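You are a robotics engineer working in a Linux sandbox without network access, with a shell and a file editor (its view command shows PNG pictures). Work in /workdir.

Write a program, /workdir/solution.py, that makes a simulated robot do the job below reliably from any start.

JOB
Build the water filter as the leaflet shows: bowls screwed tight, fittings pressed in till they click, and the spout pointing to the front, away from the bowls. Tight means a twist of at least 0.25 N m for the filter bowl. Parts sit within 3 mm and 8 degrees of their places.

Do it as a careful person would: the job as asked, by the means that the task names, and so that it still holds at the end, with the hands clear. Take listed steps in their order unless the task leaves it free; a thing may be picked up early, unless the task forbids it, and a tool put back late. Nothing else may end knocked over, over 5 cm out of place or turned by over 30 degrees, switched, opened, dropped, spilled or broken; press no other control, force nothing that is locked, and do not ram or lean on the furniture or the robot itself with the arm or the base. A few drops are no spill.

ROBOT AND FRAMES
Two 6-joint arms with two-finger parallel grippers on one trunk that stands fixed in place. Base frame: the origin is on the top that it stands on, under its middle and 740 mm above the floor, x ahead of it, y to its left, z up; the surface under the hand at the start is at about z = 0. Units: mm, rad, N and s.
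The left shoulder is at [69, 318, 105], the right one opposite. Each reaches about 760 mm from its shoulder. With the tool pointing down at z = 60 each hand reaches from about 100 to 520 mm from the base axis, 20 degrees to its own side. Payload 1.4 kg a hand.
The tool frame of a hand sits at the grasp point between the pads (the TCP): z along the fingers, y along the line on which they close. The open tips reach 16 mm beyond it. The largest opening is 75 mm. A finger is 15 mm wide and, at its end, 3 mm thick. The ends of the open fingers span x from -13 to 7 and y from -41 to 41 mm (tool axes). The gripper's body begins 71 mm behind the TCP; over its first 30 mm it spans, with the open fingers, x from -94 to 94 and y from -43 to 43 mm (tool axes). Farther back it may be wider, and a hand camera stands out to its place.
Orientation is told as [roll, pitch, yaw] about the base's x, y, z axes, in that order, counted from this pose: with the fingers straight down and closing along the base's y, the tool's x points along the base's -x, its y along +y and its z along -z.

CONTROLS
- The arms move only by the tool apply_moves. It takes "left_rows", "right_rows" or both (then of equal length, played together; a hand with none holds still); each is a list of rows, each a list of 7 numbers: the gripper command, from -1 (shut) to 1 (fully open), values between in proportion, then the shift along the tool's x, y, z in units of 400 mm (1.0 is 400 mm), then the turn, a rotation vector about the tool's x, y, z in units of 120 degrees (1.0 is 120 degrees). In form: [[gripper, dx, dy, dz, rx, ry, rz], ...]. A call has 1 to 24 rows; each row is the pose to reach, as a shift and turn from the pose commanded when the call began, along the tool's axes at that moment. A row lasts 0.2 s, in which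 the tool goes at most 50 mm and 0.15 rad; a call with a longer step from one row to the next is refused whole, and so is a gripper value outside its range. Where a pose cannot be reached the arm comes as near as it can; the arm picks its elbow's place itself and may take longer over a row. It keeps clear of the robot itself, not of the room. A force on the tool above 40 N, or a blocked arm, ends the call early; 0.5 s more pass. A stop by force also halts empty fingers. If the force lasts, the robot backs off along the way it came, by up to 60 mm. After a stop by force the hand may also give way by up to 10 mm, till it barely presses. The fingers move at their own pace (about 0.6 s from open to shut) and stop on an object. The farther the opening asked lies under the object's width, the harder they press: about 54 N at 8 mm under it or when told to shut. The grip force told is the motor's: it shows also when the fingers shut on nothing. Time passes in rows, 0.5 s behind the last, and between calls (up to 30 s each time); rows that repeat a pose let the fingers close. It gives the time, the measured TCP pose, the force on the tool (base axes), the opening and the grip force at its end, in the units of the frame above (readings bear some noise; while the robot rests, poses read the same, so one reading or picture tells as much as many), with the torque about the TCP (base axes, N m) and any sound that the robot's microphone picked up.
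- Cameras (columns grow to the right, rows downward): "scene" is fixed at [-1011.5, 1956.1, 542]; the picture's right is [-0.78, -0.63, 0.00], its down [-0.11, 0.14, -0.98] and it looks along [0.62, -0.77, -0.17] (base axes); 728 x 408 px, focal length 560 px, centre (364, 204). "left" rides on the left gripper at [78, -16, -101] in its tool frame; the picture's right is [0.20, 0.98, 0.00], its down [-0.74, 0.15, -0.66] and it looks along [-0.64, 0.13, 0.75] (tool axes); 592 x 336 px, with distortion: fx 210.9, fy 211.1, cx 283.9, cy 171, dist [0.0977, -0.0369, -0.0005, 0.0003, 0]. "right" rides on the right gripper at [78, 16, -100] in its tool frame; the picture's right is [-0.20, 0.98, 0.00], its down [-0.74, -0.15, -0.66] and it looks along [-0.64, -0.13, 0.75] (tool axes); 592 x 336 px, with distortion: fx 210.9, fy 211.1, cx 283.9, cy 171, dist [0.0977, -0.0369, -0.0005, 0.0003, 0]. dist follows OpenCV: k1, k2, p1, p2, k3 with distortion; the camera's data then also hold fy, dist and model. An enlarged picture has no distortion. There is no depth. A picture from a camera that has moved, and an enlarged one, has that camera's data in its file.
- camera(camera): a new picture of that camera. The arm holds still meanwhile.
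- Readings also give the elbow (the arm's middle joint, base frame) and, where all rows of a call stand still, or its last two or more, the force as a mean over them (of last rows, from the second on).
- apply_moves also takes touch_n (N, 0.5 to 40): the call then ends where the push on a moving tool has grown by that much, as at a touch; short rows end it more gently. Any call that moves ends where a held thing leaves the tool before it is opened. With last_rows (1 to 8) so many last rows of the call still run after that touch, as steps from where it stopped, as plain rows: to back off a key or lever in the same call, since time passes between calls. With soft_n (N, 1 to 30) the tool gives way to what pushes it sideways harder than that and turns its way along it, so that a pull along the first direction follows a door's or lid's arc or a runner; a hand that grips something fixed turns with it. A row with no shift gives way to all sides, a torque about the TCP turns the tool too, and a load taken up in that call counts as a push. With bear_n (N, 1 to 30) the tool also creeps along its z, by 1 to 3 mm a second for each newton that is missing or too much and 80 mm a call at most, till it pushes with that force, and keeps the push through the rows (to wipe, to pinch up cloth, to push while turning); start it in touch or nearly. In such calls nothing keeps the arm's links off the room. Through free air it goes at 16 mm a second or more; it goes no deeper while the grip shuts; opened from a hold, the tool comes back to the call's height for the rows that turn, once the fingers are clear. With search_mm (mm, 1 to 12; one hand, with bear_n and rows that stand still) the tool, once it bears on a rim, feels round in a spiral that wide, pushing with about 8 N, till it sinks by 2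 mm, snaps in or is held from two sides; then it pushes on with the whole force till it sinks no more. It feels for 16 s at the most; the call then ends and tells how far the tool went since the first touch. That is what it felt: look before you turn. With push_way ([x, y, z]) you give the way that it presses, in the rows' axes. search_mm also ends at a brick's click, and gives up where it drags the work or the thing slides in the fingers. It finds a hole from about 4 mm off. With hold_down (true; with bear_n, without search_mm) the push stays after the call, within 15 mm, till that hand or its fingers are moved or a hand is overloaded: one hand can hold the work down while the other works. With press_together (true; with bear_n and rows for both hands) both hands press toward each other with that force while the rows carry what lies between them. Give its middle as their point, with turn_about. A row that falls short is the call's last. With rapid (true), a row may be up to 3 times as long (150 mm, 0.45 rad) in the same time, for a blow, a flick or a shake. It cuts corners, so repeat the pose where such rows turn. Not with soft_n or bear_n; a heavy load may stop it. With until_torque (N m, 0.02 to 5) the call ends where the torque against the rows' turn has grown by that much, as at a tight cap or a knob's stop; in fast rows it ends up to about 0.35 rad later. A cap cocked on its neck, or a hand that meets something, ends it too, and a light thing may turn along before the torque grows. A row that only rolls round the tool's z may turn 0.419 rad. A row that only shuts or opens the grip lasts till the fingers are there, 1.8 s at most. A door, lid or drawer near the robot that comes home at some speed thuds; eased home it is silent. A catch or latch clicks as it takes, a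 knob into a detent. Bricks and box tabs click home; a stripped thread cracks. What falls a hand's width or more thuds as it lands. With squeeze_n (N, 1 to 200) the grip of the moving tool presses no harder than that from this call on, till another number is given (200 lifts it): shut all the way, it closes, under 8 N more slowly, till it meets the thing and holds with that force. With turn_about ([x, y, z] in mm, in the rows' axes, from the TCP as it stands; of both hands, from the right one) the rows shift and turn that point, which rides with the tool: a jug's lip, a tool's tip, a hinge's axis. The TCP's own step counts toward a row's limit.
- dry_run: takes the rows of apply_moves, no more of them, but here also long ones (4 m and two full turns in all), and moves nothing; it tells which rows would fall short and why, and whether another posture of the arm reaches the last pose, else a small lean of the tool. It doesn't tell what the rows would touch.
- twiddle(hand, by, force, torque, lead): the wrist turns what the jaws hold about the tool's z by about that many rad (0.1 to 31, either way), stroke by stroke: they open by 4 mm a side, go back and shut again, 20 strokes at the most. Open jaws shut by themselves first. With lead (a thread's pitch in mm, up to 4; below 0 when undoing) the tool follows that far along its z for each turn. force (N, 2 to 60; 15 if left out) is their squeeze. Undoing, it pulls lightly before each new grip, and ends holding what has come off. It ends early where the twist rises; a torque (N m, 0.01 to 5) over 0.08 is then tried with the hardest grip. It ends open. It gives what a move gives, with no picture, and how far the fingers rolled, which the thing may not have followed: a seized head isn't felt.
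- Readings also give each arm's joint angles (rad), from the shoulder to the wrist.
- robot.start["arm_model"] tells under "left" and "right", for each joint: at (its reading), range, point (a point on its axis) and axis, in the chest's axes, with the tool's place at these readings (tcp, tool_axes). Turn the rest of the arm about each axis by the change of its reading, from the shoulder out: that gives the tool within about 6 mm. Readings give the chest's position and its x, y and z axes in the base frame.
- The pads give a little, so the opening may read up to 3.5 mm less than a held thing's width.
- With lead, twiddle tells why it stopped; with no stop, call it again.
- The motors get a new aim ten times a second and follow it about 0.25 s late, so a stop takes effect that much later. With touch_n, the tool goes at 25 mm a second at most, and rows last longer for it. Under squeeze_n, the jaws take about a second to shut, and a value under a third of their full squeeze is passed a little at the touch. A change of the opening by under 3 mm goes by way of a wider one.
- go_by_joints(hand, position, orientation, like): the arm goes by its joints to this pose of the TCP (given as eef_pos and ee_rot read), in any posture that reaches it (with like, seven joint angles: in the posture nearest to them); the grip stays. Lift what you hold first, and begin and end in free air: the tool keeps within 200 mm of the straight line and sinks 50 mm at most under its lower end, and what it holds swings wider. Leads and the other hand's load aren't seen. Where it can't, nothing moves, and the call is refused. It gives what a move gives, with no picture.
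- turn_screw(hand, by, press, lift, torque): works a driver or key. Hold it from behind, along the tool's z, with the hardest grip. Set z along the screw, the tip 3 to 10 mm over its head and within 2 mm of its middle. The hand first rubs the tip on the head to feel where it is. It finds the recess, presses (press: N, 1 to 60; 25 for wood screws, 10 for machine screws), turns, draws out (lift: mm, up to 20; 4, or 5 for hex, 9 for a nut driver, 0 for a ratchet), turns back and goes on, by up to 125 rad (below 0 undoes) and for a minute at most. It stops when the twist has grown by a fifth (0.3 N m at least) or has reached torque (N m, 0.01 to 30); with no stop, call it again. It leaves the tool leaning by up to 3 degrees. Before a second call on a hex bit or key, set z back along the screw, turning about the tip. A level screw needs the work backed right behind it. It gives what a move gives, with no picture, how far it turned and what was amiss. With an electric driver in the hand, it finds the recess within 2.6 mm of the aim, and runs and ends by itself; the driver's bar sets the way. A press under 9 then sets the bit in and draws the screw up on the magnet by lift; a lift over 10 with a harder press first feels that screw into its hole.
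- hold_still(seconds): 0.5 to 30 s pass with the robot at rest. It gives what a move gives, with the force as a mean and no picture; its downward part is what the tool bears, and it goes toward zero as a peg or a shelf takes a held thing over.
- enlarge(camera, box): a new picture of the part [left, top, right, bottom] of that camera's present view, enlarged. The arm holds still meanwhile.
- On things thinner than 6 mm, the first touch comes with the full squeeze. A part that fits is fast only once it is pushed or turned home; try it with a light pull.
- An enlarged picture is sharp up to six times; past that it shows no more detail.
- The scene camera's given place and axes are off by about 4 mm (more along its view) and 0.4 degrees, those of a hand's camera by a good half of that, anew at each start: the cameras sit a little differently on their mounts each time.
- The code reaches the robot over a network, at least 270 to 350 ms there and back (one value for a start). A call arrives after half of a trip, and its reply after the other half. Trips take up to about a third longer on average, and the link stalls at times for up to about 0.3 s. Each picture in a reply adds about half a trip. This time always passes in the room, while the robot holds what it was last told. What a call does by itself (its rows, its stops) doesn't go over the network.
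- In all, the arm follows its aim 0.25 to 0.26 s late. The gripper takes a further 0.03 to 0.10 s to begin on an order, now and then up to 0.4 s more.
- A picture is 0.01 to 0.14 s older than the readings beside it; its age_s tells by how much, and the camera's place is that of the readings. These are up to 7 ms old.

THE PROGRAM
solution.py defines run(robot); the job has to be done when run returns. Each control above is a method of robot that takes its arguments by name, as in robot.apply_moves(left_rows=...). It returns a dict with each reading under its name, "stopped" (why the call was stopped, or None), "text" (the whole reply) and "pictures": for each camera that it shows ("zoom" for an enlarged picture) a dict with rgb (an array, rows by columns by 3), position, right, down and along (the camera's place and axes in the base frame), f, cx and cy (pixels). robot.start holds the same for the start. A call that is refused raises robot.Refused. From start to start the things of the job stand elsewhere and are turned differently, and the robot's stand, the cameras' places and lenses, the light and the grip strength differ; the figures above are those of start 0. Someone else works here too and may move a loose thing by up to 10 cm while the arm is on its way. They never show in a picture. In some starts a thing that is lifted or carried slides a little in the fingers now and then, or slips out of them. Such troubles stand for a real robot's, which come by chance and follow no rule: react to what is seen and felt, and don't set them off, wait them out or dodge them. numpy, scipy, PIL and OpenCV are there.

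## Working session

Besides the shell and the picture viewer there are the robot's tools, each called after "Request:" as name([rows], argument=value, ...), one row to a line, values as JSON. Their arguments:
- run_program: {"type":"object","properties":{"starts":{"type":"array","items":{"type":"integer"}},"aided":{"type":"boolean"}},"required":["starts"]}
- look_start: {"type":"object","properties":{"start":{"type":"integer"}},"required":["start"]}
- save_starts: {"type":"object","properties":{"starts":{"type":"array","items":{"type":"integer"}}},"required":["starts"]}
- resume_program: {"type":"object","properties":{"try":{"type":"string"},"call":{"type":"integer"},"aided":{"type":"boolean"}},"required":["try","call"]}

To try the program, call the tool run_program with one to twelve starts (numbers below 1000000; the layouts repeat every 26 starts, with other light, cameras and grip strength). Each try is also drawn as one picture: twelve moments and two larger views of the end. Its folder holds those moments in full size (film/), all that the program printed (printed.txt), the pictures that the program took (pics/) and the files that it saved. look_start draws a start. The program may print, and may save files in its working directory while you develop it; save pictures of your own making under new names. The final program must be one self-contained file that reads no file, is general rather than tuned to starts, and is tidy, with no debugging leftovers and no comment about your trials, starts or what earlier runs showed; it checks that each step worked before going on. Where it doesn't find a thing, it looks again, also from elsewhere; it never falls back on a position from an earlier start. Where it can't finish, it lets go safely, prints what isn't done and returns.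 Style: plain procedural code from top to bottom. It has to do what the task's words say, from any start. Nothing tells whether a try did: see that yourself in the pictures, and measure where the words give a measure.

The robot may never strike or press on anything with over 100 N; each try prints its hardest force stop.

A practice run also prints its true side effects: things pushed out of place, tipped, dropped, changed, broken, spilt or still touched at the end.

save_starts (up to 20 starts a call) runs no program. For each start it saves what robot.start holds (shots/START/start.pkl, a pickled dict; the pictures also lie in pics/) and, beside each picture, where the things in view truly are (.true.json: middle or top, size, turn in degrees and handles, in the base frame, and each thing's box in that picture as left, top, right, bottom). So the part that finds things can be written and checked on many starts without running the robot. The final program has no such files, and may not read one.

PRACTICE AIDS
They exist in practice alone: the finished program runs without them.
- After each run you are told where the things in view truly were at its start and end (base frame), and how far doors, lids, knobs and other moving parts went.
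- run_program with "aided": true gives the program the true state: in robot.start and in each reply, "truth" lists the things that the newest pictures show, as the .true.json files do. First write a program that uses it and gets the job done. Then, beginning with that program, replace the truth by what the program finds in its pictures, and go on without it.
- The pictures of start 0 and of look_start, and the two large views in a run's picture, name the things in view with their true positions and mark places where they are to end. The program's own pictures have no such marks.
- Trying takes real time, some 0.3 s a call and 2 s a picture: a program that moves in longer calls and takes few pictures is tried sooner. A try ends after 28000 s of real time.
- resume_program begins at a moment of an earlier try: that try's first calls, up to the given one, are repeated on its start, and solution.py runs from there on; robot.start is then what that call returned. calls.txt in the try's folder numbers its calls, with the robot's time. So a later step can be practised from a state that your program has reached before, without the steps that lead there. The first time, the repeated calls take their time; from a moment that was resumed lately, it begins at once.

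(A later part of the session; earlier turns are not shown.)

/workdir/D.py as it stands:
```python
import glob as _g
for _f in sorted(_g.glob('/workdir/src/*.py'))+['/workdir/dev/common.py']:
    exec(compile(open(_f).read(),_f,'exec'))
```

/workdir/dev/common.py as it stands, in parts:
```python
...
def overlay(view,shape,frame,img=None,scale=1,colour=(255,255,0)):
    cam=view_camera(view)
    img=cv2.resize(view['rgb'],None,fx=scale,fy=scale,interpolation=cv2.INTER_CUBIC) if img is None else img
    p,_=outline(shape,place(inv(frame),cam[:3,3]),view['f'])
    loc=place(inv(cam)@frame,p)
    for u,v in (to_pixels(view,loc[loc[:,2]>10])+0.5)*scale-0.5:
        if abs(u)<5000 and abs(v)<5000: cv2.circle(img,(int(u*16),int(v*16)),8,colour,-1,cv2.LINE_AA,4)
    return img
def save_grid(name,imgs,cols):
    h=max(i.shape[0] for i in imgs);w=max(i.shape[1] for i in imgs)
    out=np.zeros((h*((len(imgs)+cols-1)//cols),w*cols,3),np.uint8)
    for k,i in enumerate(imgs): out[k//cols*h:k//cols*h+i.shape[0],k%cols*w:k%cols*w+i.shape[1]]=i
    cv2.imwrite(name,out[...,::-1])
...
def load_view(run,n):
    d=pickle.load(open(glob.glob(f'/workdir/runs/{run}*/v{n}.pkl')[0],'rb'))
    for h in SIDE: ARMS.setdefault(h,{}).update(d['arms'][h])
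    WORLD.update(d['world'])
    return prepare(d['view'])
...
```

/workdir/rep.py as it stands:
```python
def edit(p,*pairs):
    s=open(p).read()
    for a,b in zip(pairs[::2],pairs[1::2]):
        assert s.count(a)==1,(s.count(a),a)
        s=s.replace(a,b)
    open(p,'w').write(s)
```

Request:
run_program(starts=[1,2,3,14,25,5])

```text
start 1: the program ran to its end; ended at 1685 s after 743 calls; force stops 0; side effects: none; picture: runs/025_start1/film.png
truly, at the start (base frame, mm): filter base middle [450.0, 97.0, 36.0], turned -84.0 degrees; seal ring middle [208.0, 310.0, 23.0], turned 96.0 degrees; sediment cartridge middle [425.0, 373.0, 43.0], turned 42.0 degrees; seal ring middle [218.0, 224.0, 23.0], turned 96.0 degrees; carbon cartridge middle [330.0, 285.0, 43.0], turned -50.0 degrees; seal ring middle [227.0, 139.0, 23.0], turned 96.0 degrees; ceramic cartridge middle [558.0, 303.0, 43.0], turned 84.0 degrees; filter bowl middle [306.0, -191.0, 54.0], turned 71.0 degrees; filter bowl middle [406.0, -180.0, 54.0], turned 107.0 degrees; filter bowl middle [490.0, -134.0, 54.0], turned 76.0 degrees; hose nipple middle [184.0, -25.0, 23.0], turned 154.0 degrees; blue knob middle [134.0, -100.0, 17.0], turned 115.0 degrees; red knob middle [309.0, 16.0, 17.0], turned 68.0 degrees; spout middle [238.0, -130.0, 73.0], turned 0.0 degrees; corner post middle [410.0, -260.0, 50.0], turned 90.0 degrees; glass peg middle [454.0, -260.0, 60.0], turned 90.0 degrees
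truly, at the end (base frame, mm): filter base middle [453.0, 93.0, 36.0], turned -74.0 degrees; seal ring middle [498.0, 15.0, 36.0], turned 41.0 degrees; sediment cartridge middle [449.0, 184.0, 95.0], turned 7.0 degrees; seal ring middle [473.0, 99.0, 36.0], turned 23.0 degrees; carbon cartridge middle [473.0, 99.0, 95.0], turned -79.0 degrees; seal ring middle [449.0, 184.0, 37.0], turned 54.0 degrees; ceramic cartridge middle [497.0, 15.0, 95.0], turned 56.0 degrees; filter bowl middle [498.0, 15.0, 92.0], turned 21.0 degrees; filter bowl middle [450.0, 184.0, 92.0], turned 152.0 degrees; filter bowl middle [474.0, 99.0, 92.0], turned 103.0 degrees; hose nipple middle [378.0, 209.0, 59.0], turned -139.0 degrees; blue knob middle [402.0, 125.0, 53.0], turned 101.0 degrees; red knob middle [426.0, 40.0, 53.0], turned 111.0 degrees; spout middle [429.0, -51.0, 102.0], turned -74.0 degrees; long rail middle [267.0, -560.0, 7.0], turned -90.0 degrees; orange t-shirt middle [305.0, 695.0, 22.0], its own corners (two of the hem, then the upper outer ends) [[338.0, 715.0, 6.0], [357.0, 704.0, 2.0], [285.0, 748.0, 3.0], [376.0, 647.0, 1.0]], the middle of its top edge [262.0, 678.0, 5.0], 25% lying open
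[191] trouble: the ring can't be placed as it is held
[227] trouble: the ring can't be placed as it is held
[243] trouble: the ring can't be placed as it is held
[259] trouble: the ring can't be placed as it is held
[349] trouble: the left arm was stopped: stopped in row 8 (left hand): the held thing left the tool; the commanded pose is now the measured one
[548] trouble: the base isn't where it was seen
[721] trouble: there was no click
[743] the water filter is built

start 2: the program ran to its end; ended at 1410 s after 589 calls; force stops 0; side effects: none; picture: runs/025_start2/film.png
truly, at the start (base frame, mm): filter base middle [443.0, 110.0, 36.0], turned 98.0 degrees; seal ring middle [209.0, 309.0, 23.0], turned 87.0 degrees; sediment cartridge middle [366.0, 309.0, 43.0], turned 78.0 degrees; seal ring middle [205.0, 223.0, 23.0], turned 87.0 degrees; carbon cartridge middle [497.0, 323.0, 43.0], turned -154.0 degrees; seal ring middle [200.0, 137.0, 23.0], turned 87.0 degrees; ceramic cartridge middle [299.0, 335.0, 43.0], turned -64.0 degrees; filter bowl middle [332.0, -155.0, 54.0], turned 101.0 degrees; filter bowl middle [418.0, -105.0, 54.0], turned 80.0 degrees; filter bowl middle [501.0, -165.0, 54.0], turned 102.0 degrees; hose nipple middle [311.0, 13.0, 23.0], turned -78.0 degrees; red knob middle [136.0, -145.0, 17.0], turned -171.0 degrees; corner post middle [410.0, -260.0, 50.0], turned 90.0 degrees; glass peg middle [454.0, -260.0, 60.0], turned 90.0 degrees; corner post middle [366.0, -260.0, 50.0], turned 90.0 degrees; corner post middle [322.0, -260.0, 50.0], turned 90.0 degrees
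truly, at the end (base frame, mm): filter base middle [438.0, 110.0, 36.0], turned 97.0 degrees; seal ring middle [405.0, 195.0, 36.0], turned 53.0 degrees; sediment cartridge middle [427.0, 20.0, 95.0], turned 68.0 degrees; seal ring middle [427.0, 20.0, 36.0], turned 6.0 degrees; carbon cartridge middle [415.0, 107.0, 95.0], turned 137.0 degrees; seal ring middle [416.0, 108.0, 37.0], turned 55.0 degrees; ceramic cartridge middle [404.0, 194.0, 95.0], turned -48.0 degrees; filter bowl middle [416.0, 107.0, 92.0], turned 147.0 degrees; filter bowl middle [427.0, 20.0, 92.0], turned 157.0 degrees; filter bowl middle [405.0, 195.0, 92.0], turned 79.0 degrees; hose nipple middle [494.0, -16.0, 59.0], turned -37.0 degrees; blue knob middle [483.0, 71.0, 53.0], turned -5.0 degrees; red knob middle [472.0, 159.0, 53.0], turned -144.0 degrees; spout middle [483.0, 248.0, 102.0], turned 96.0 degrees; orange t-shirt middle [305.0, 695.0, 22.0], its own corners (two of the hem, then the upper outer ends) [[338.0, 715.0, 6.0], [357.0, 704.0, 2.0], [285.0, 748.0, 3.0], [376.0, 647.0, 1.0]], the middle of its top edge [262.0, 678.0, 5.0], 25% lying open; long rail middle [267.0, -560.0, 7.0], turned -90.0 degrees
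[589] the water filter is built

start 3: the program ran to its end; ended at 861 s after 379 calls; force stops 0; side effects: dr peg0 tipped; dr peg0 was pushed out of place; picture: runs/025_start3/film.png
truly, at the start (base frame, mm): filter base middle [322.0, 99.0, 36.0], turned -86.0 degrees; seal ring middle [188.0, 314.0, 23.0], turned 89.0 degrees; sediment cartridge middle [269.0, 365.0, 43.0], turned 176.0 degrees; seal ring middle [187.0, 228.0, 23.0], turned 89.0 degrees; carbon cartridge middle [438.0, 262.0, 43.0], turned -13.0 degrees; seal ring middle [186.0, 142.0, 23.0], turned 89.0 degrees; ceramic cartridge middle [93.0, 122.0, 43.0], turned -114.0 degrees; filter bowl middle [290.0, -128.0, 54.0], turned -91.0 degrees; filter bowl middle [365.0, -160.0, 54.0], turned 74.0 degrees; filter bowl middle [441.0, -73.0, 54.0], turned 95.0 degrees; hose nipple middle [118.0, 51.0, 23.0], turned 18.0 degrees; blue knob middle [125.0, 4.0, 17.0], turned -149.0 degrees; red knob middle [34.0, 160.0, 17.0], turned 97.0 degrees; spout middle [178.0, -142.0, 11.0], turned 16.0 degrees; glass peg middle [403.0, -260.0, 60.0], turned 90.0 degrees; corner post middle [360.0, -260.0, 50.0], turned 90.0 degrees
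truly, at the end (base frame, mm): filter base middle [341.0, 148.0, 36.0], turned -88.0 degrees; sediment cartridge middle [206.0, 393.0, 18.0], turned -113.0 degrees; seal ring middle [187.0, 228.0, 23.0], turned 89.0 degrees; carbon cartridge middle [438.0, 262.0, 43.0], turned -13.0 degrees; seal ring middle [186.0, 143.0, 23.0], turned 88.0 degrees; ceramic cartridge middle [465.0, 512.0, 43.0], turned -1.0 degrees; filter bowl middle [290.0, -128.0, 54.0], turned -91.0 degrees; filter bowl middle [385.0, -241.0, 48.0], turned 9.0 degrees; filter bowl middle [441.0, -73.0, 54.0], turned 95.0 degrees; hose nipple middle [296.0, 278.0, 59.0], turned 54.0 degrees; blue knob middle [300.0, 190.0, 53.0], turned 2.0 degrees; red knob middle [185.0, 71.0, 13.0], turned 140.0 degrees; spout middle [178.0, -142.0, 11.0], turned 16.0 degrees; orange t-shirt middle [255.0, 695.0, 22.0], its own corners (two of the hem, then the upper outer ends) [[288.0, 715.0, 6.0], [307.0, 704.0, 2.0], [235.0, 748.0, 3.0], [326.0, 647.0, 1.0]], the middle of its top edge [212.0, 678.0, 5.0], 25% lying open
[113] trouble: the knob isn't where it was seen
[185] trouble: there was no click
[217] trouble: the fingers missed the knob
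[227] trouble: no clear way for the right arm
[229] trouble: no clear way for the right arm
[231] trouble: no clear way for the right arm
[234] trouble: the knob isn't where it was seen
[321] trouble: the base isn't where it was seen
[334] trouble: the filter base wasn't found
[357] trouble: the knob isn't where it was seen
[375] trouble: the knob isn't where it was seen
[379] not done: red knob, seal ring 1, seal ring 2, seal ring 3, sediment cartridge, carbon cartridge, ceramic cartridge, bowl 1, bowl 2, bowl 3, spout

start 14: the program ran to its end; ended at 1792 s after 773 calls; force stops 0; side effects: none; picture: runs/025_start14/film.png
truly, at the start (base frame, mm): filter base middle [452.0, 207.0, 36.0], turned -94.0 degrees; seal ring middle [240.0, 448.0, 23.0], turned 92.0 degrees; sediment cartridge middle [349.0, 489.0, 43.0], turned -133.0 degrees; seal ring middle [243.0, 362.0, 23.0], turned 92.0 degrees; carbon cartridge middle [423.0, 408.0, 43.0], turned -132.0 degrees; seal ring middle [245.0, 276.0, 23.0], turned 92.0 degrees; ceramic cartridge middle [552.0, 486.0, 43.0], turned 56.0 degrees; filter bowl middle [334.0, -36.0, 54.0], turned 91.0 degrees; filter bowl middle [408.0, -28.0, 54.0], turned 97.0 degrees; filter bowl middle [490.0, -22.0, 54.0], turned 79.0 degrees; hose nipple middle [302.0, 110.0, 23.0], turned 123.0 degrees; blue knob middle [159.0, 96.0, 17.0], turned 40.0 degrees; red knob middle [158.0, 433.0, 17.0], turned 118.0 degrees; spout middle [240.0, 33.0, 73.0], turned -3.0 degrees; short rail middle [396.0, -213.0, 7.0], turned 0.0 degrees; drip tray middle [411.0, -410.0, 11.0], turned -90.0 degrees
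truly, at the end (base frame, mm): filter base middle [444.0, 213.0, 36.0], turned -98.0 degrees; sediment cartridge middle [478.0, 297.0, 95.0], turned 150.0 degrees; seal ring middle [452.0, 123.0, 36.0], turned 23.0 degrees; carbon cartridge middle [465.0, 210.0, 95.0], turned 163.0 degrees; seal ring middle [465.0, 210.0, 36.0], turned -47.0 degrees; ceramic cartridge middle [453.0, 123.0, 95.0], turned 32.0 degrees; filter bowl middle [478.0, 297.0, 92.0], turned 81.0 degrees; filter bowl middle [466.0, 210.0, 92.0], turned 116.0 degrees; filter bowl middle [453.0, 122.0, 92.0], turned 104.0 degrees; hose nipple middle [423.0, 349.0, 59.0], turned -144.0 degrees; blue knob middle [411.0, 262.0, 54.0], turned -11.0 degrees; red knob middle [398.0, 175.0, 53.0], turned 140.0 degrees; spout middle [363.0, 91.0, 102.0], turned -98.0 degrees; plate hoop middle [316.0, -658.0, 47.0], turned 0.0 degrees; plate hoop middle [352.0, -658.0, 47.0], turned 0.0 degrees; cutlery cup middle [240.0, -625.0, 40.0], turned -90.0 degrees
[709] trouble: the spout isn't where it was seen
[773] the water filter is built

start 25: the program ran to its end; ended at 878 s after 392 calls; force stops 3, the hardest at 40 N; side effects: none; picture: runs/025_start25/film.png
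truly, at the start (base frame, mm): filter base middle [357.0, 317.0, 36.0], turned -90.0 degrees; seal ring middle [230.0, 536.0, 23.0], turned 92.0 degrees; sediment cartridge middle [408.0, 532.0, 43.0], turned 140.0 degrees; seal ring middle [233.0, 450.0, 23.0], turned 92.0 degrees; carbon cartridge middle [341.0, 550.0, 43.0], turned -113.0 degrees; seal ring middle [236.0, 364.0, 23.0], turned 92.0 degrees; ceramic cartridge middle [483.0, 539.0, 43.0], turned 30.0 degrees; filter bowl middle [321.0, 95.0, 54.0], turned 90.0 degrees; filter bowl middle [416.0, 108.0, 54.0], turned 85.0 degrees; filter bowl middle [540.0, 75.0, 54.0], turned 73.0 degrees; hose nipple middle [123.0, 416.0, 23.0], turned -56.0 degrees; blue knob middle [145.0, 303.0, 17.0], turned 171.0 degrees; red knob middle [380.0, 37.0, 17.0], turned -77.0 degrees; spout middle [253.0, 92.0, 73.0], turned -1.0 degrees; drip tray middle [411.0, -310.0, 11.0], turned -90.0 degrees; long rail middle [267.0, -310.0, 7.0], turned -90.0 degrees
truly, at the end (base frame, mm): filter base middle [357.0, 317.0, 36.0], turned -90.0 degrees; seal ring middle [230.0, 536.0, 23.0], turned 92.0 degrees; sediment cartridge middle [408.0, 532.0, 43.0], turned 140.0 degrees; seal ring middle [233.0, 450.0, 23.0], turned 92.0 degrees; carbon cartridge middle [341.0, 550.0, 43.0], turned -113.0 degrees; seal ring middle [236.0, 364.0, 23.0], turned 92.0 degrees; ceramic cartridge middle [483.0, 539.0, 43.0], turned 30.0 degrees; filter bowl middle [78.0, 152.0, 27.0], turned -70.0 degrees; filter bowl middle [540.0, 75.0, 54.0], turned 73.0 degrees; hose nipple middle [317.0, 449.0, 59.0], turned -108.0 degrees; blue knob middle [142.0, 272.0, 13.0], turned 173.0 degrees; spout middle [253.0, 68.0, 11.0], turned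 -109.0 degrees; ring board middle [233.0, 450.0, 12.0], turned -88.0 degrees
[123] trouble: the fingers missed the knob
[145] trouble: the fingers missed the knob
[162] trouble: the knob isn't where it was seen
[241] trouble: the left arm was stopped: stopped in row 8 (left hand): the force on the tool passed its limit at 40 N (the readings are from after the stop); the commanded pose is now the measured one
[257] trouble: the fingers missed the knob
[283] trouble: the left arm was stopped: stopped in row 1 (left hand): the force on the tool passed its limit at 40 N (the readings are from after the stop); the commanded pose is now the measured one
[296] trouble: the left arm was stopped: stopped in row 1 (left hand): the force on the tool passed its limit at 40 N (the readings are from after the stop); the commanded pose is now the measured one
[310] trouble: the fingers missed the knob
[324] trouble: the knob isn't where it was seen
[389] trouble: no blue knob was found
[392] not done: blue knob, red knob, seal ring 1, seal ring 2, seal ring 3, sediment cartridge, carbon cartridge, ceramic cartridge, bowl 1, bowl 2, bowl 3, spout

start 5: the program ran to its end; ended at 1387 s after 585 calls; force stops 0; side effects: none; picture: runs/025_start5/film.png
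truly, at the start (base frame, mm): filter base middle [392.0, 90.0, 36.0], turned -92.0 degrees; seal ring middle [185.0, 254.0, 23.0], turned 89.0 degrees; sediment cartridge middle [423.0, 290.0, 43.0], turned -43.0 degrees; seal ring middle [183.0, 168.0, 23.0], turned 89.0 degrees; carbon cartridge middle [517.0, 326.0, 43.0], turned -72.0 degrees; ceramic cartridge middle [274.0, 324.0, 43.0], turned 93.0 degrees; filter bowl middle [243.0, -181.0, 54.0], turned 90.0 degrees; filter bowl middle [352.0, -159.0, 54.0], turned -109.0 degrees; filter bowl middle [443.0, -180.0, 54.0], turned 94.0 degrees; hose nipple middle [286.0, 210.0, 23.0], turned 69.0 degrees; blue knob middle [272.0, 62.0, 17.0], turned 71.0 degrees; red knob middle [78.0, 74.0, 17.0], turned -26.0 degrees; spout middle [169.0, -184.0, 73.0], turned -1.0 degrees; glass peg middle [404.0, -259.0, 60.0], turned 91.0 degrees; corner post middle [360.0, -260.0, 50.0], turned 90.0 degrees; glass peg middle [448.0, -260.0, 60.0], turned 90.0 degrees
truly, at the end (base frame, mm): filter base middle [392.0, 89.0, 36.0], turned -92.0 degrees; seal ring middle [411.0, 1.0, 36.0], turned -14.0 degrees; sediment cartridge middle [417.0, 176.0, 95.0], turned -6.0 degrees; seal ring middle [414.0, 89.0, 37.0], turned 87.0 degrees; carbon cartridge middle [414.0, 88.0, 95.0], turned -144.0 degrees; seal ring middle [416.0, 177.0, 36.0], turned 65.0 degrees; ceramic cartridge middle [411.0, 1.0, 95.0], turned 14.0 degrees; filter bowl middle [411.0, 1.0, 92.0], turned 129.0 degrees; filter bowl middle [417.0, 177.0, 92.0], turned -112.0 degrees; filter bowl middle [414.0, 89.0, 92.0], turned -167.0 degrees; hose nipple middle [357.0, 223.0, 59.0], turned 168.0 degrees; blue knob middle [354.0, 135.0, 53.0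], turned 118.0 degrees; red knob middle [351.0, 47.0, 53.0], turned -9.0 degrees; spout middle [326.0, -40.0, 102.0], turned -93.0 degrees; long rail middle [217.0, -560.0, 7.0], turned -90.0 degrees; orange t-shirt middle [255.0, 695.0, 22.0], its own corners (two of the hem, then the upper outer ends) [[288.0, 715.0, 6.0], [307.0, 704.0, 2.0], [235.0, 748.0, 3.0], [326.0, 647.0, 1.0]], the middle of its top edge [212.0, 678.0, 5.0], 25% lying open
[585] the water filter is built
```

```bash
cd /workdir; pkill -f "seq 1 400"; sed -n 60,72p tmp/mon.txt; awk '/^Mem/{print $3}' tmp/mon.txt | sort -n | tail -1; for r in runs/025_*; do echo $r; grep -h "^END" $r/trace.txt; grep CHECKPOINT $r/trace.txt | sed -n '1p;$p'; done; du -sh runs/025_start1; ls runs/025_start1 | head -20; ls runs/025_start1/views | wc -l
```

```text
15:46:50
Mem:            3984        1754        2115          13         337        2229
  RSS %CPU CMD
15:47:10
Mem:            3984        1903        1964          13         339        2081
  RSS %CPU CMD
2804
runs/025_start1
END t= 1684.9 cpu 101 16:40:38
CHECKPOINT 85 nipple orange cpu 39 mem 506 15:48:59
CHECKPOINT 722 spout chrome cpu 98 mem 506 16:38:50
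runs/025_start14
END t= 1791.4 cpu 97 16:48:12
CHECKPOINT 81 nipple orange cpu 37 mem 487 15:49:01
CHECKPOINT 745 spout chrome cpu 94 mem 487 16:45:56
runs/025_start2
END t= 1410.3 cpu 77 16:30:10
CHECKPOINT 87 nipple orange cpu 40 mem 510 15:49:11
CHECKPOINT 562 spout chrome cpu 75 mem 510 16:28:12
runs/025_start25
END t= 877.3 cpu 87 16:02:20
CHECKPOINT 86 nipple orange cpu 39 mem 487 15:49:05
CHECKPOINT 324 knob blue cpu 75 mem 487 15:59:24
runs/025_start3
END t= 861.0 cpu 94 16:03:07
CHECKPOINT 84 nipple orange cpu 40 mem 501 15:48:55
CHECKPOINT 358 knob red cpu 89 mem 501 16:02:25
runs/025_start5
END t= 1386.5 cpu 98 16:32:33
CHECKPOINT 73 nipple orange cpu 33 mem 448 15:47:45
CHECKPOINT 559 spout chrome cpu 95 mem 448 16:30:41
102M	runs/025_start1
calls.txt
film
film.png
pics
printed.txt
solution.py
state_110.pkl
state_136.pkl
state_159.pkl
state_183.pkl
state_192.pkl
state_199.pkl
state_219.pkl
state_228.pkl
state_235.pkl
state_244.pkl
state_251.pkl
state_260.pkl
state_267.pkl
state_290.pkl
285
```

View /workdir/runs/025_start1/film.png

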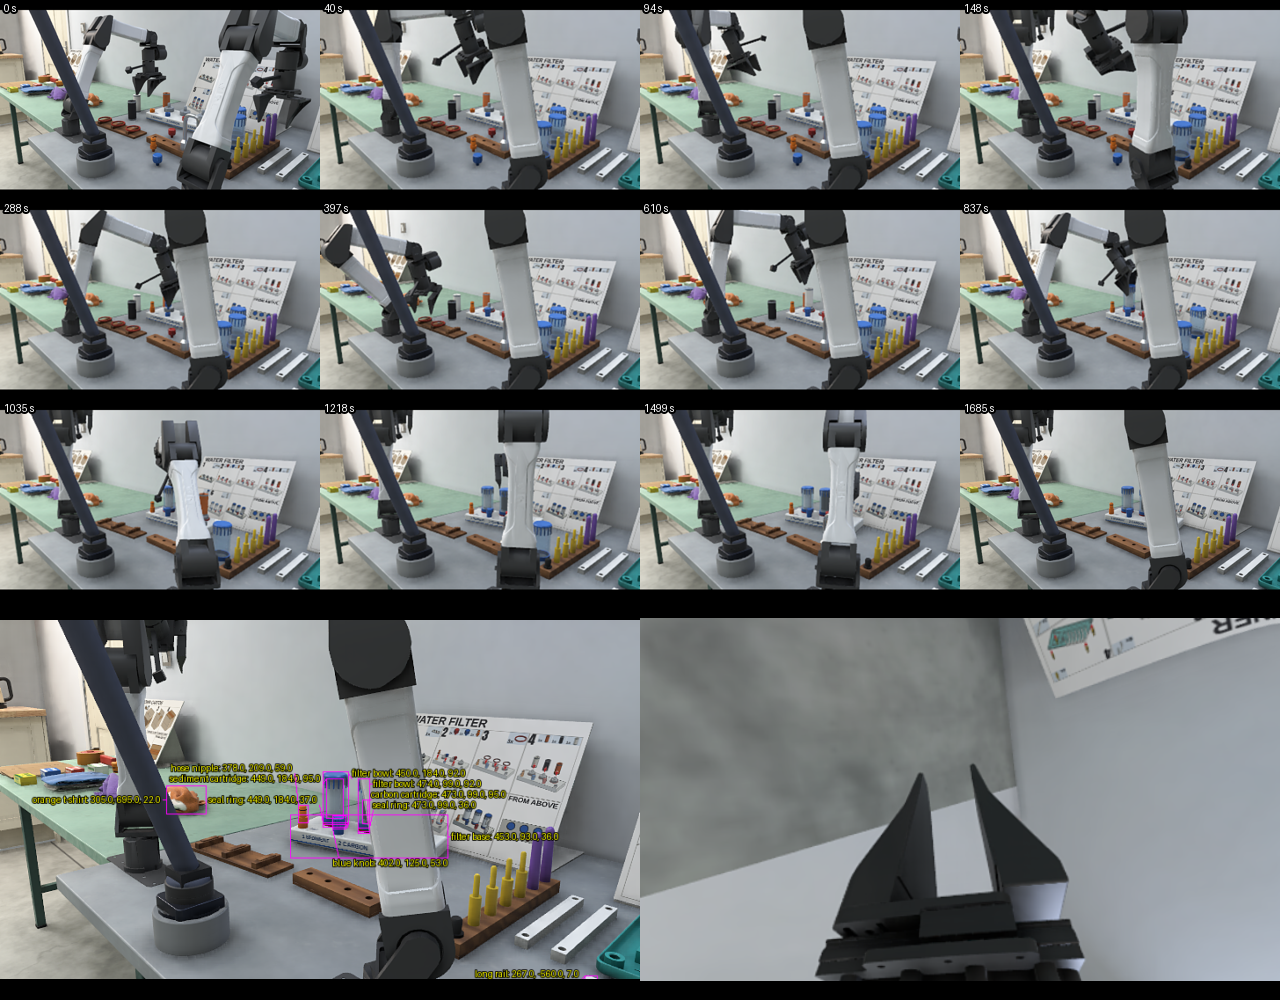

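```bash
cd /workdir && cat > tr.sh <<'EOF'
#!/bin/bash
# tr.sh run from to [full]
f=$(ls -d runs/$1*/trace.txt|head -1)
awk -v a=${2:-0} -v b=${3:-99999} '/^  #/{n=substr($1,2)+0} n>=a && n<=b' $f | if [ -z "$4" ]; then grep -v "^    fit\|^  #.* \(enlarge\|camera\)\|^  #[0-9]* t=.*g=[0-9.-]*$\|^travel\|^measure_\|^look_at_part\|^settle\|^withdraw\|^push\|^let_go\|^find_parts"; else grep -v "enlarge\|camera\|^measure_"; fi | cut -c1-${W:-230} | sed -e 's/ M=\[[^]]*\]//' -e 's/apply //' -e 's/ g=[0-9.-]*//' -e 's/ t=[0-9]*//' -e 's/, /,/g' -e 's/ cpu.*//' -e 's/\.0\([],]\)/\1/g' -e 's/; the commanded.*//'
EOF
W=700 ./tr.sh 025_start25 80 165
```

```text
LOOSE bowl/blu(320,94,53|0)0.35 bowl/blu(416,107,52|0)0.29 bowl/blu(539,73,51|0)0.21 cart/whi(410,530,43|0)0.23 cart/bla(344,551,40|1)0.30 cart/ora(485,537,44|0)0.22 ring/red(237,365,20|0)0.30 ring/red(234,450,19|0)0.27 ring/red(231,536,22|0)0.17 knob/blu(145,302,16|0)0.24 knob/red(381,35,15|0)0.14 nipp/ora(123,416,21|0)0.15 spou/chr(254,88,55|0)0.19 BASE [358.3,316.4,0,-0,-0,-90.1]
CHECKPOINT 86 nipple orange
PLAN nipple orange nipple 0.66 left lean 13 z 41 from [122.9 416.5  -1.9] station None
take left nipple
BEST nipple 0.74 234 [2,-1,2.1,-0.3,-0.3,0.1]
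BEST nipple 0.85 262 [0.1,1.3,0.4,0,-0.1,0.6]
lift left
bring_over left 20
line_up left 12
AT [-1.3,-1.3,19.7,-0.2,-0.3,39.9] seat off [0.6,0.3,0.5]
ENTER True [ 0.7 -0.1 -8.4]
  #105 l n=4 p=[319.7,439.7,76.7] F=[-0.8,0.9,8.5] w=14.7 heard: snap
check_seated left nipple
BEST nipple 0.67 313 [0,0,0,-0.5,-0.6,0]
PRINT hose nipple: in place
CHECKPOINT 110 knob blue
PLAN knob blue knob 0.41 left lean 5 z 28 from [145.2 303.    0.4] station None
take left knob
BEST knob 0.58 223 [0.4,-0.1,-0.7,-0.5,-1.5,1]
BEST knob 0.40 200 [-1.2,0.7,-6,-1.6,-0.2,0.5]
BEST knob 0.62 227 [1.1,-0.6,-0.2,-0.2,-0.4,0.2]
PRINT trouble: the fingers missed the knob
recover
CHECKPOINT 123 knob blue
look_around 110 4
LOOSE bowl/blu(320,94,53|0)0.35 bowl/blu(416,107,52|0)0.29 bowl/blu(539,73,51|0)0.21 cart/whi(410,530,43|0)0.23 cart/bla(344,551,40|1)0.30 cart/ora(485,537,44|0)0.22 ring/red(237,365,20|0)0.30 ring/red(234,450,19|0)0.27 ring/red(231,536,22|0)0.17 knob/red(381,35,15|0)0.14 spou/chr(254,88,55|0)0.19 knob/blu(143,271,11|90)0.14 BASE [358.3,316.4,0,-0,-0,-90.1]
PLAN knob blue knob 0.27 left lean 58 z 26 from [145.5 287.9  11.9] station None
take left knob
BEST knob 0.56 193 [-1.6,-1.8,-2.6,0.6,2.5,0]
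BEST knob 0.38 174 [-3.6,-2.6,-8.5,-1.5,-0.1,0]
BEST knob 0.58 223 [0.3,0.5,-0.1,-0.3,0.5,-0]
BEST knob 0.27 201 [-1.1,0.8,0.2,-0.7,-0.4,-0]
PRINT trouble: the fingers missed the knob
recover
CHECKPOINT 145 knob blue
look_around 110 4
LOOSE bowl/blu(320,94,53|0)0.35 bowl/blu(416,107,52|0)0.29 bowl/blu(539,73,51|0)0.21 cart/whi(410,530,43|0)0.23 cart/bla(344,551,40|1)0.30 cart/ora(485,537,44|0)0.22 ring/red(237,365,20|0)0.30 ring/red(234,450,19|0)0.27 ring/red(231,536,22|0)0.17 knob/red(381,35,15|0)0.14 spou/chr(254,88,55|0)0.19 knob/blu(141,273,10|90)0.14 BASE [358.3,316.4,0,-0,-0,-90.1]
PLAN knob blue knob 0.23 left lean 58 z 30 from [144.1 289.6  10.9] station None
take left knob
BEST knob 0.00 0 [0,0,-0,0,-0,0]
BEST knob 0.00 0 [0,-0,0,-0,0,-0]
PRINT trouble: the knob isn't where it was seen
recover
CHECKPOINT 162 knob blue
look_around 110 4
```

View /workdir/runs/025_start25/film.png

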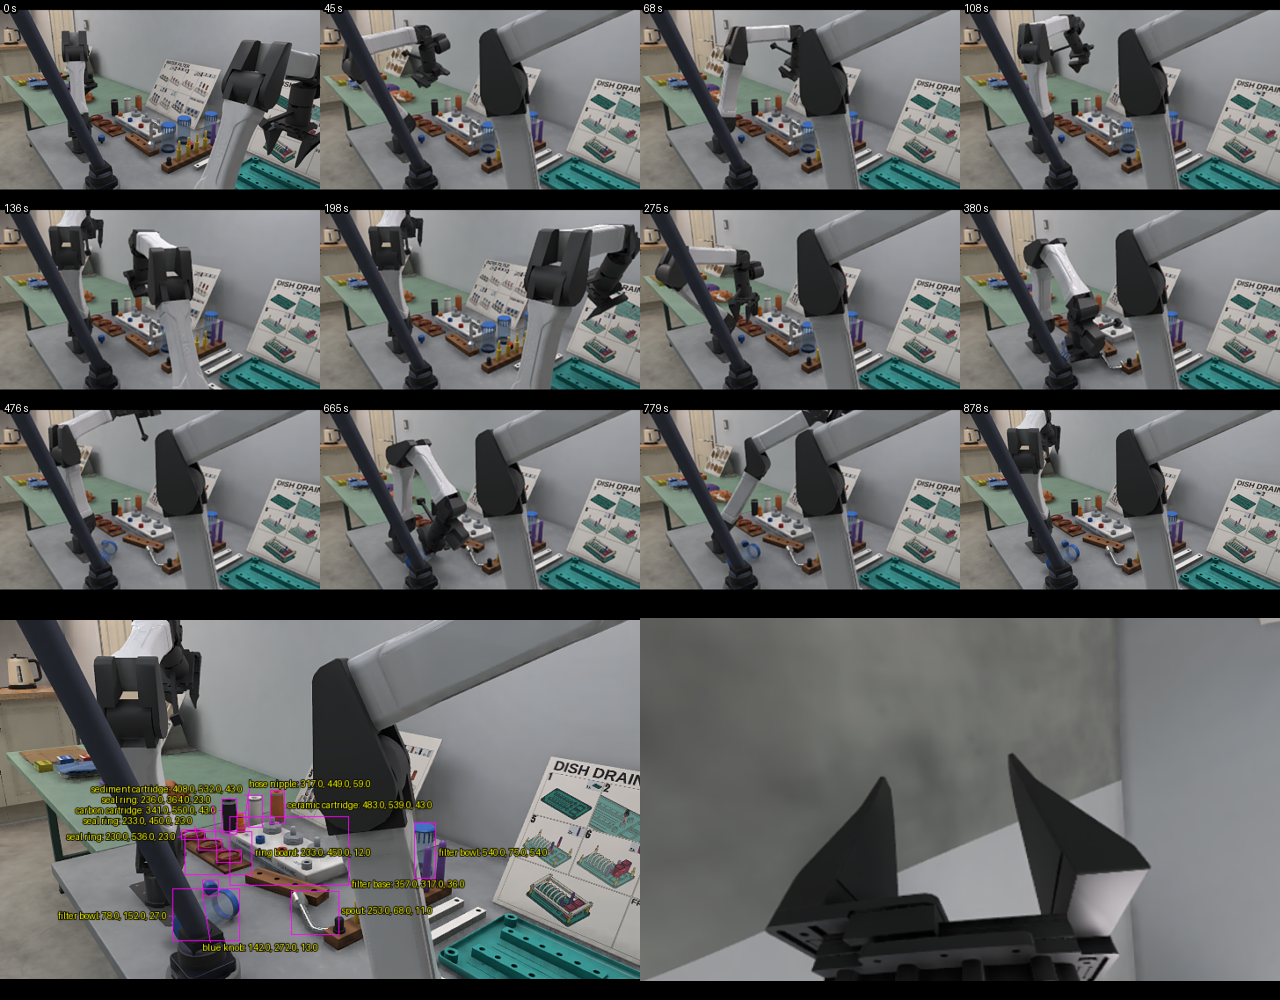

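```bash
cd /workdir && ./tr.sh 025_start25 110 123 full | grep -v "^    fit"; ./tr.sh 025_start25 131 145 full | grep -v "^    fit"; cat > vw.py <<'EOF'
# vw.py run n1 n2 ... : overlays of the best fits
from D import *
run=sys.argv[1];imgs=[]
for n in sys.argv[2:]:
    v=load_view(run,n);img=v['rgb'].copy();f=glob.glob(f'/workdir/runs/{run}*/views/f{n}.pkl')
    if f:
        for c,(sh,fr,s) in zip([(255,255,0),(0,255,255),(0,255,0)],pickle.load(open(f[0],'rb')).values()): img=overlay(v,sh,fr,img,colour=c)
    cv2.putText(img,n,(5,20),0,0.7,(255,0,255),2);imgs.append(img)
save_grid('tmp/v.png',imgs,2 if len(imgs)<=6 else 3)
EOF
python3 - <<'EOF'
import sys; sys.path.insert(0,'/workdir')
from rep import edit
edit('/workdir/dev/common.py','''    d=pickle.load(open(glob.glob(f'/workdir/runs/{run}*/v{n}.pkl')[0],'rb'))
''','''    d=pickle.load(open(glob.glob(f'/workdir/runs/{run}*/views/v{n}.pkl')[0],'rb'));d['view']['rgb']=cv2.imdecode(d['view']['rgb'],1)
''')
EOF
ls runs/025_start25/views | grep "^v1[1-4]" | tr '\n' ' '
```

```text
BEST nipple 0.67 313 [0,0,0,-0.5,-0.6,0]
PRINT hose nipple: in place
CHECKPOINT 110 knob blue
PLAN knob blue knob 0.41 left lean 5 z 28 from [145.2 303.    0.4] station None
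take left knob
travel left 43
  #111 l n=11 p=[153.1,301.5,100.4] F=[1.1,2.7,2.4] w=42.6
look_at_part left knob 5
BEST knob 0.58 223 [0.4,-0.1,-0.7,-0.5,-1.5,1]
BEST knob 0.40 200 [-1.2,0.7,-6,-1.6,-0.2,0.5]
  #113 l n=6 p=[151.2,300.1,75.2] F=[1.9,1.5,1.9] w=42.6
look_at_part left knob 2
BEST knob 0.62 227 [1.1,-0.6,-0.2,-0.2,-0.4,0.2]
  #115 l n=9 p=[162,302,40.7] F=[2.1,0,2.5] w=42.6
settle left 1.8
  #116 l n=7 p=[163.6,302,40.7] F=[1,-2.1,1.5] w=42.6
  #117 l n=7 p=[164,302.1,39.3] F=[0.3,-2.1,2.1] w=42.6
  #118 l n=7 p=[156.7,301,41.8] F=[-0.4,0.6,-3.1] w=42.6
  #119 l n=7 p=[156.5,300.8,42.5] F=[-0.4,0.5,-2.6] w=42.6
  #120 l n=7 p=[156.5,300.8,42.6] F=[-0.4,0,-3.1] w=42.6
  #121 l n=7 p=[156.5,300.8,42.8] F=[-0.9,1.3,-2.3] w=42.6
  #122 l n=4 p=[156.1,300.9,43.4] F=[-1.5,1.5,-2.5] w=0.0
  #123 l n=4 p=[156.4,300.9,43.5] F=[-1.7,-0.1,-1.3] w=43.2
PRINT trouble: the fingers missed the knob
recover
CHECKPOINT 123 knob blue
look_around 110 4
travel left
find_parts None 0.06 True
LOOSE bowl/blu(320,94,53|0)0.35 bowl/blu(416,107,52|0)0.29 bowl/blu(539,73,51|0)0.21 cart/whi(410,530,43|0)0.23 cart/bla(344,551,40|1)0.30 cart/ora(485,537,44|0)0.22 ring/red(237,365,20|0)0.30 ring/red(234,450,19|0)0.27 ring/red(2
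PLAN knob blue knob 0.27 left lean 58 z 26 from [145.5 287.9  11.9] station None
take left knob
travel left 43
  #132 l n=24 p=[243.6,171.7,184.6] F=[1.4,-2.3,3.3] w=43.2
  #133 l n=13 p=[157.9,249,102.3] F=[1.6,0.7,1.5] w=43.2
look_at_part left knob 5
BEST knob 0.56 193 [-1.6,-1.8,-2.6,0.6,2.5,0]
BEST knob 0.38 174 [-3.6,-2.6,-8.5,-1.5,-0.1,0]
  #135 l n=7 p=[157.5,249.8,101.9] F=[1.4,1.4,0.7] w=43.2
look_at_part left knob 2
BEST knob 0.58 223 [0.3,0.5,-0.1,-0.3,0.5,-0]
BEST knob 0.27 201 [-1.1,0.8,0.2,-0.7,-0.4,-0]
  #137 l n=14 p=[157.4,250,101.8] F=[0.1,1.1,0.7] w=43.2
settle left 1.8
  #138 l n=7 p=[157.7,250.7,101.8] F=[-0.4,1.2,0.6] w=43.2
  #139 l n=7 p=[157.5,250.5,101.8] F=[0.2,0.6,0.1] w=43.2
  #140 l n=7 p=[157.5,250.5,101.8] F=[0.1,0.8,-0.2] w=43.2
  #141 l n=7 p=[157.5,250.5,101.6] F=[-0.4,2.2,0.1] w=43.2
  #142 l n=7 p=[157.4,250.4,101.3] F=[-1.1,2,-0.4] w=43.2
  #143 l n=7 p=[157.6,250,101.4] F=[-1,2.3,-0.6] w=43.2
  #144 l n=4 p=[157.6,249.9,101.4] F=[-0.8,2.7,-0.2] w=0.0
  #145 l n=4 p=[157.6,249.8,101.4] F=[-1.2,1.7,-1.4] w=43.2
PRINT trouble: the fingers missed the knob
recover
CHECKPOINT 145 knob blue
look_around 110 4
travel left
v110.pkl v112.pkl v114.pkl v125.pkl v127.pkl v129.pkl v131.pkl v134.pkl v136.pkl v149.pkl 
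```

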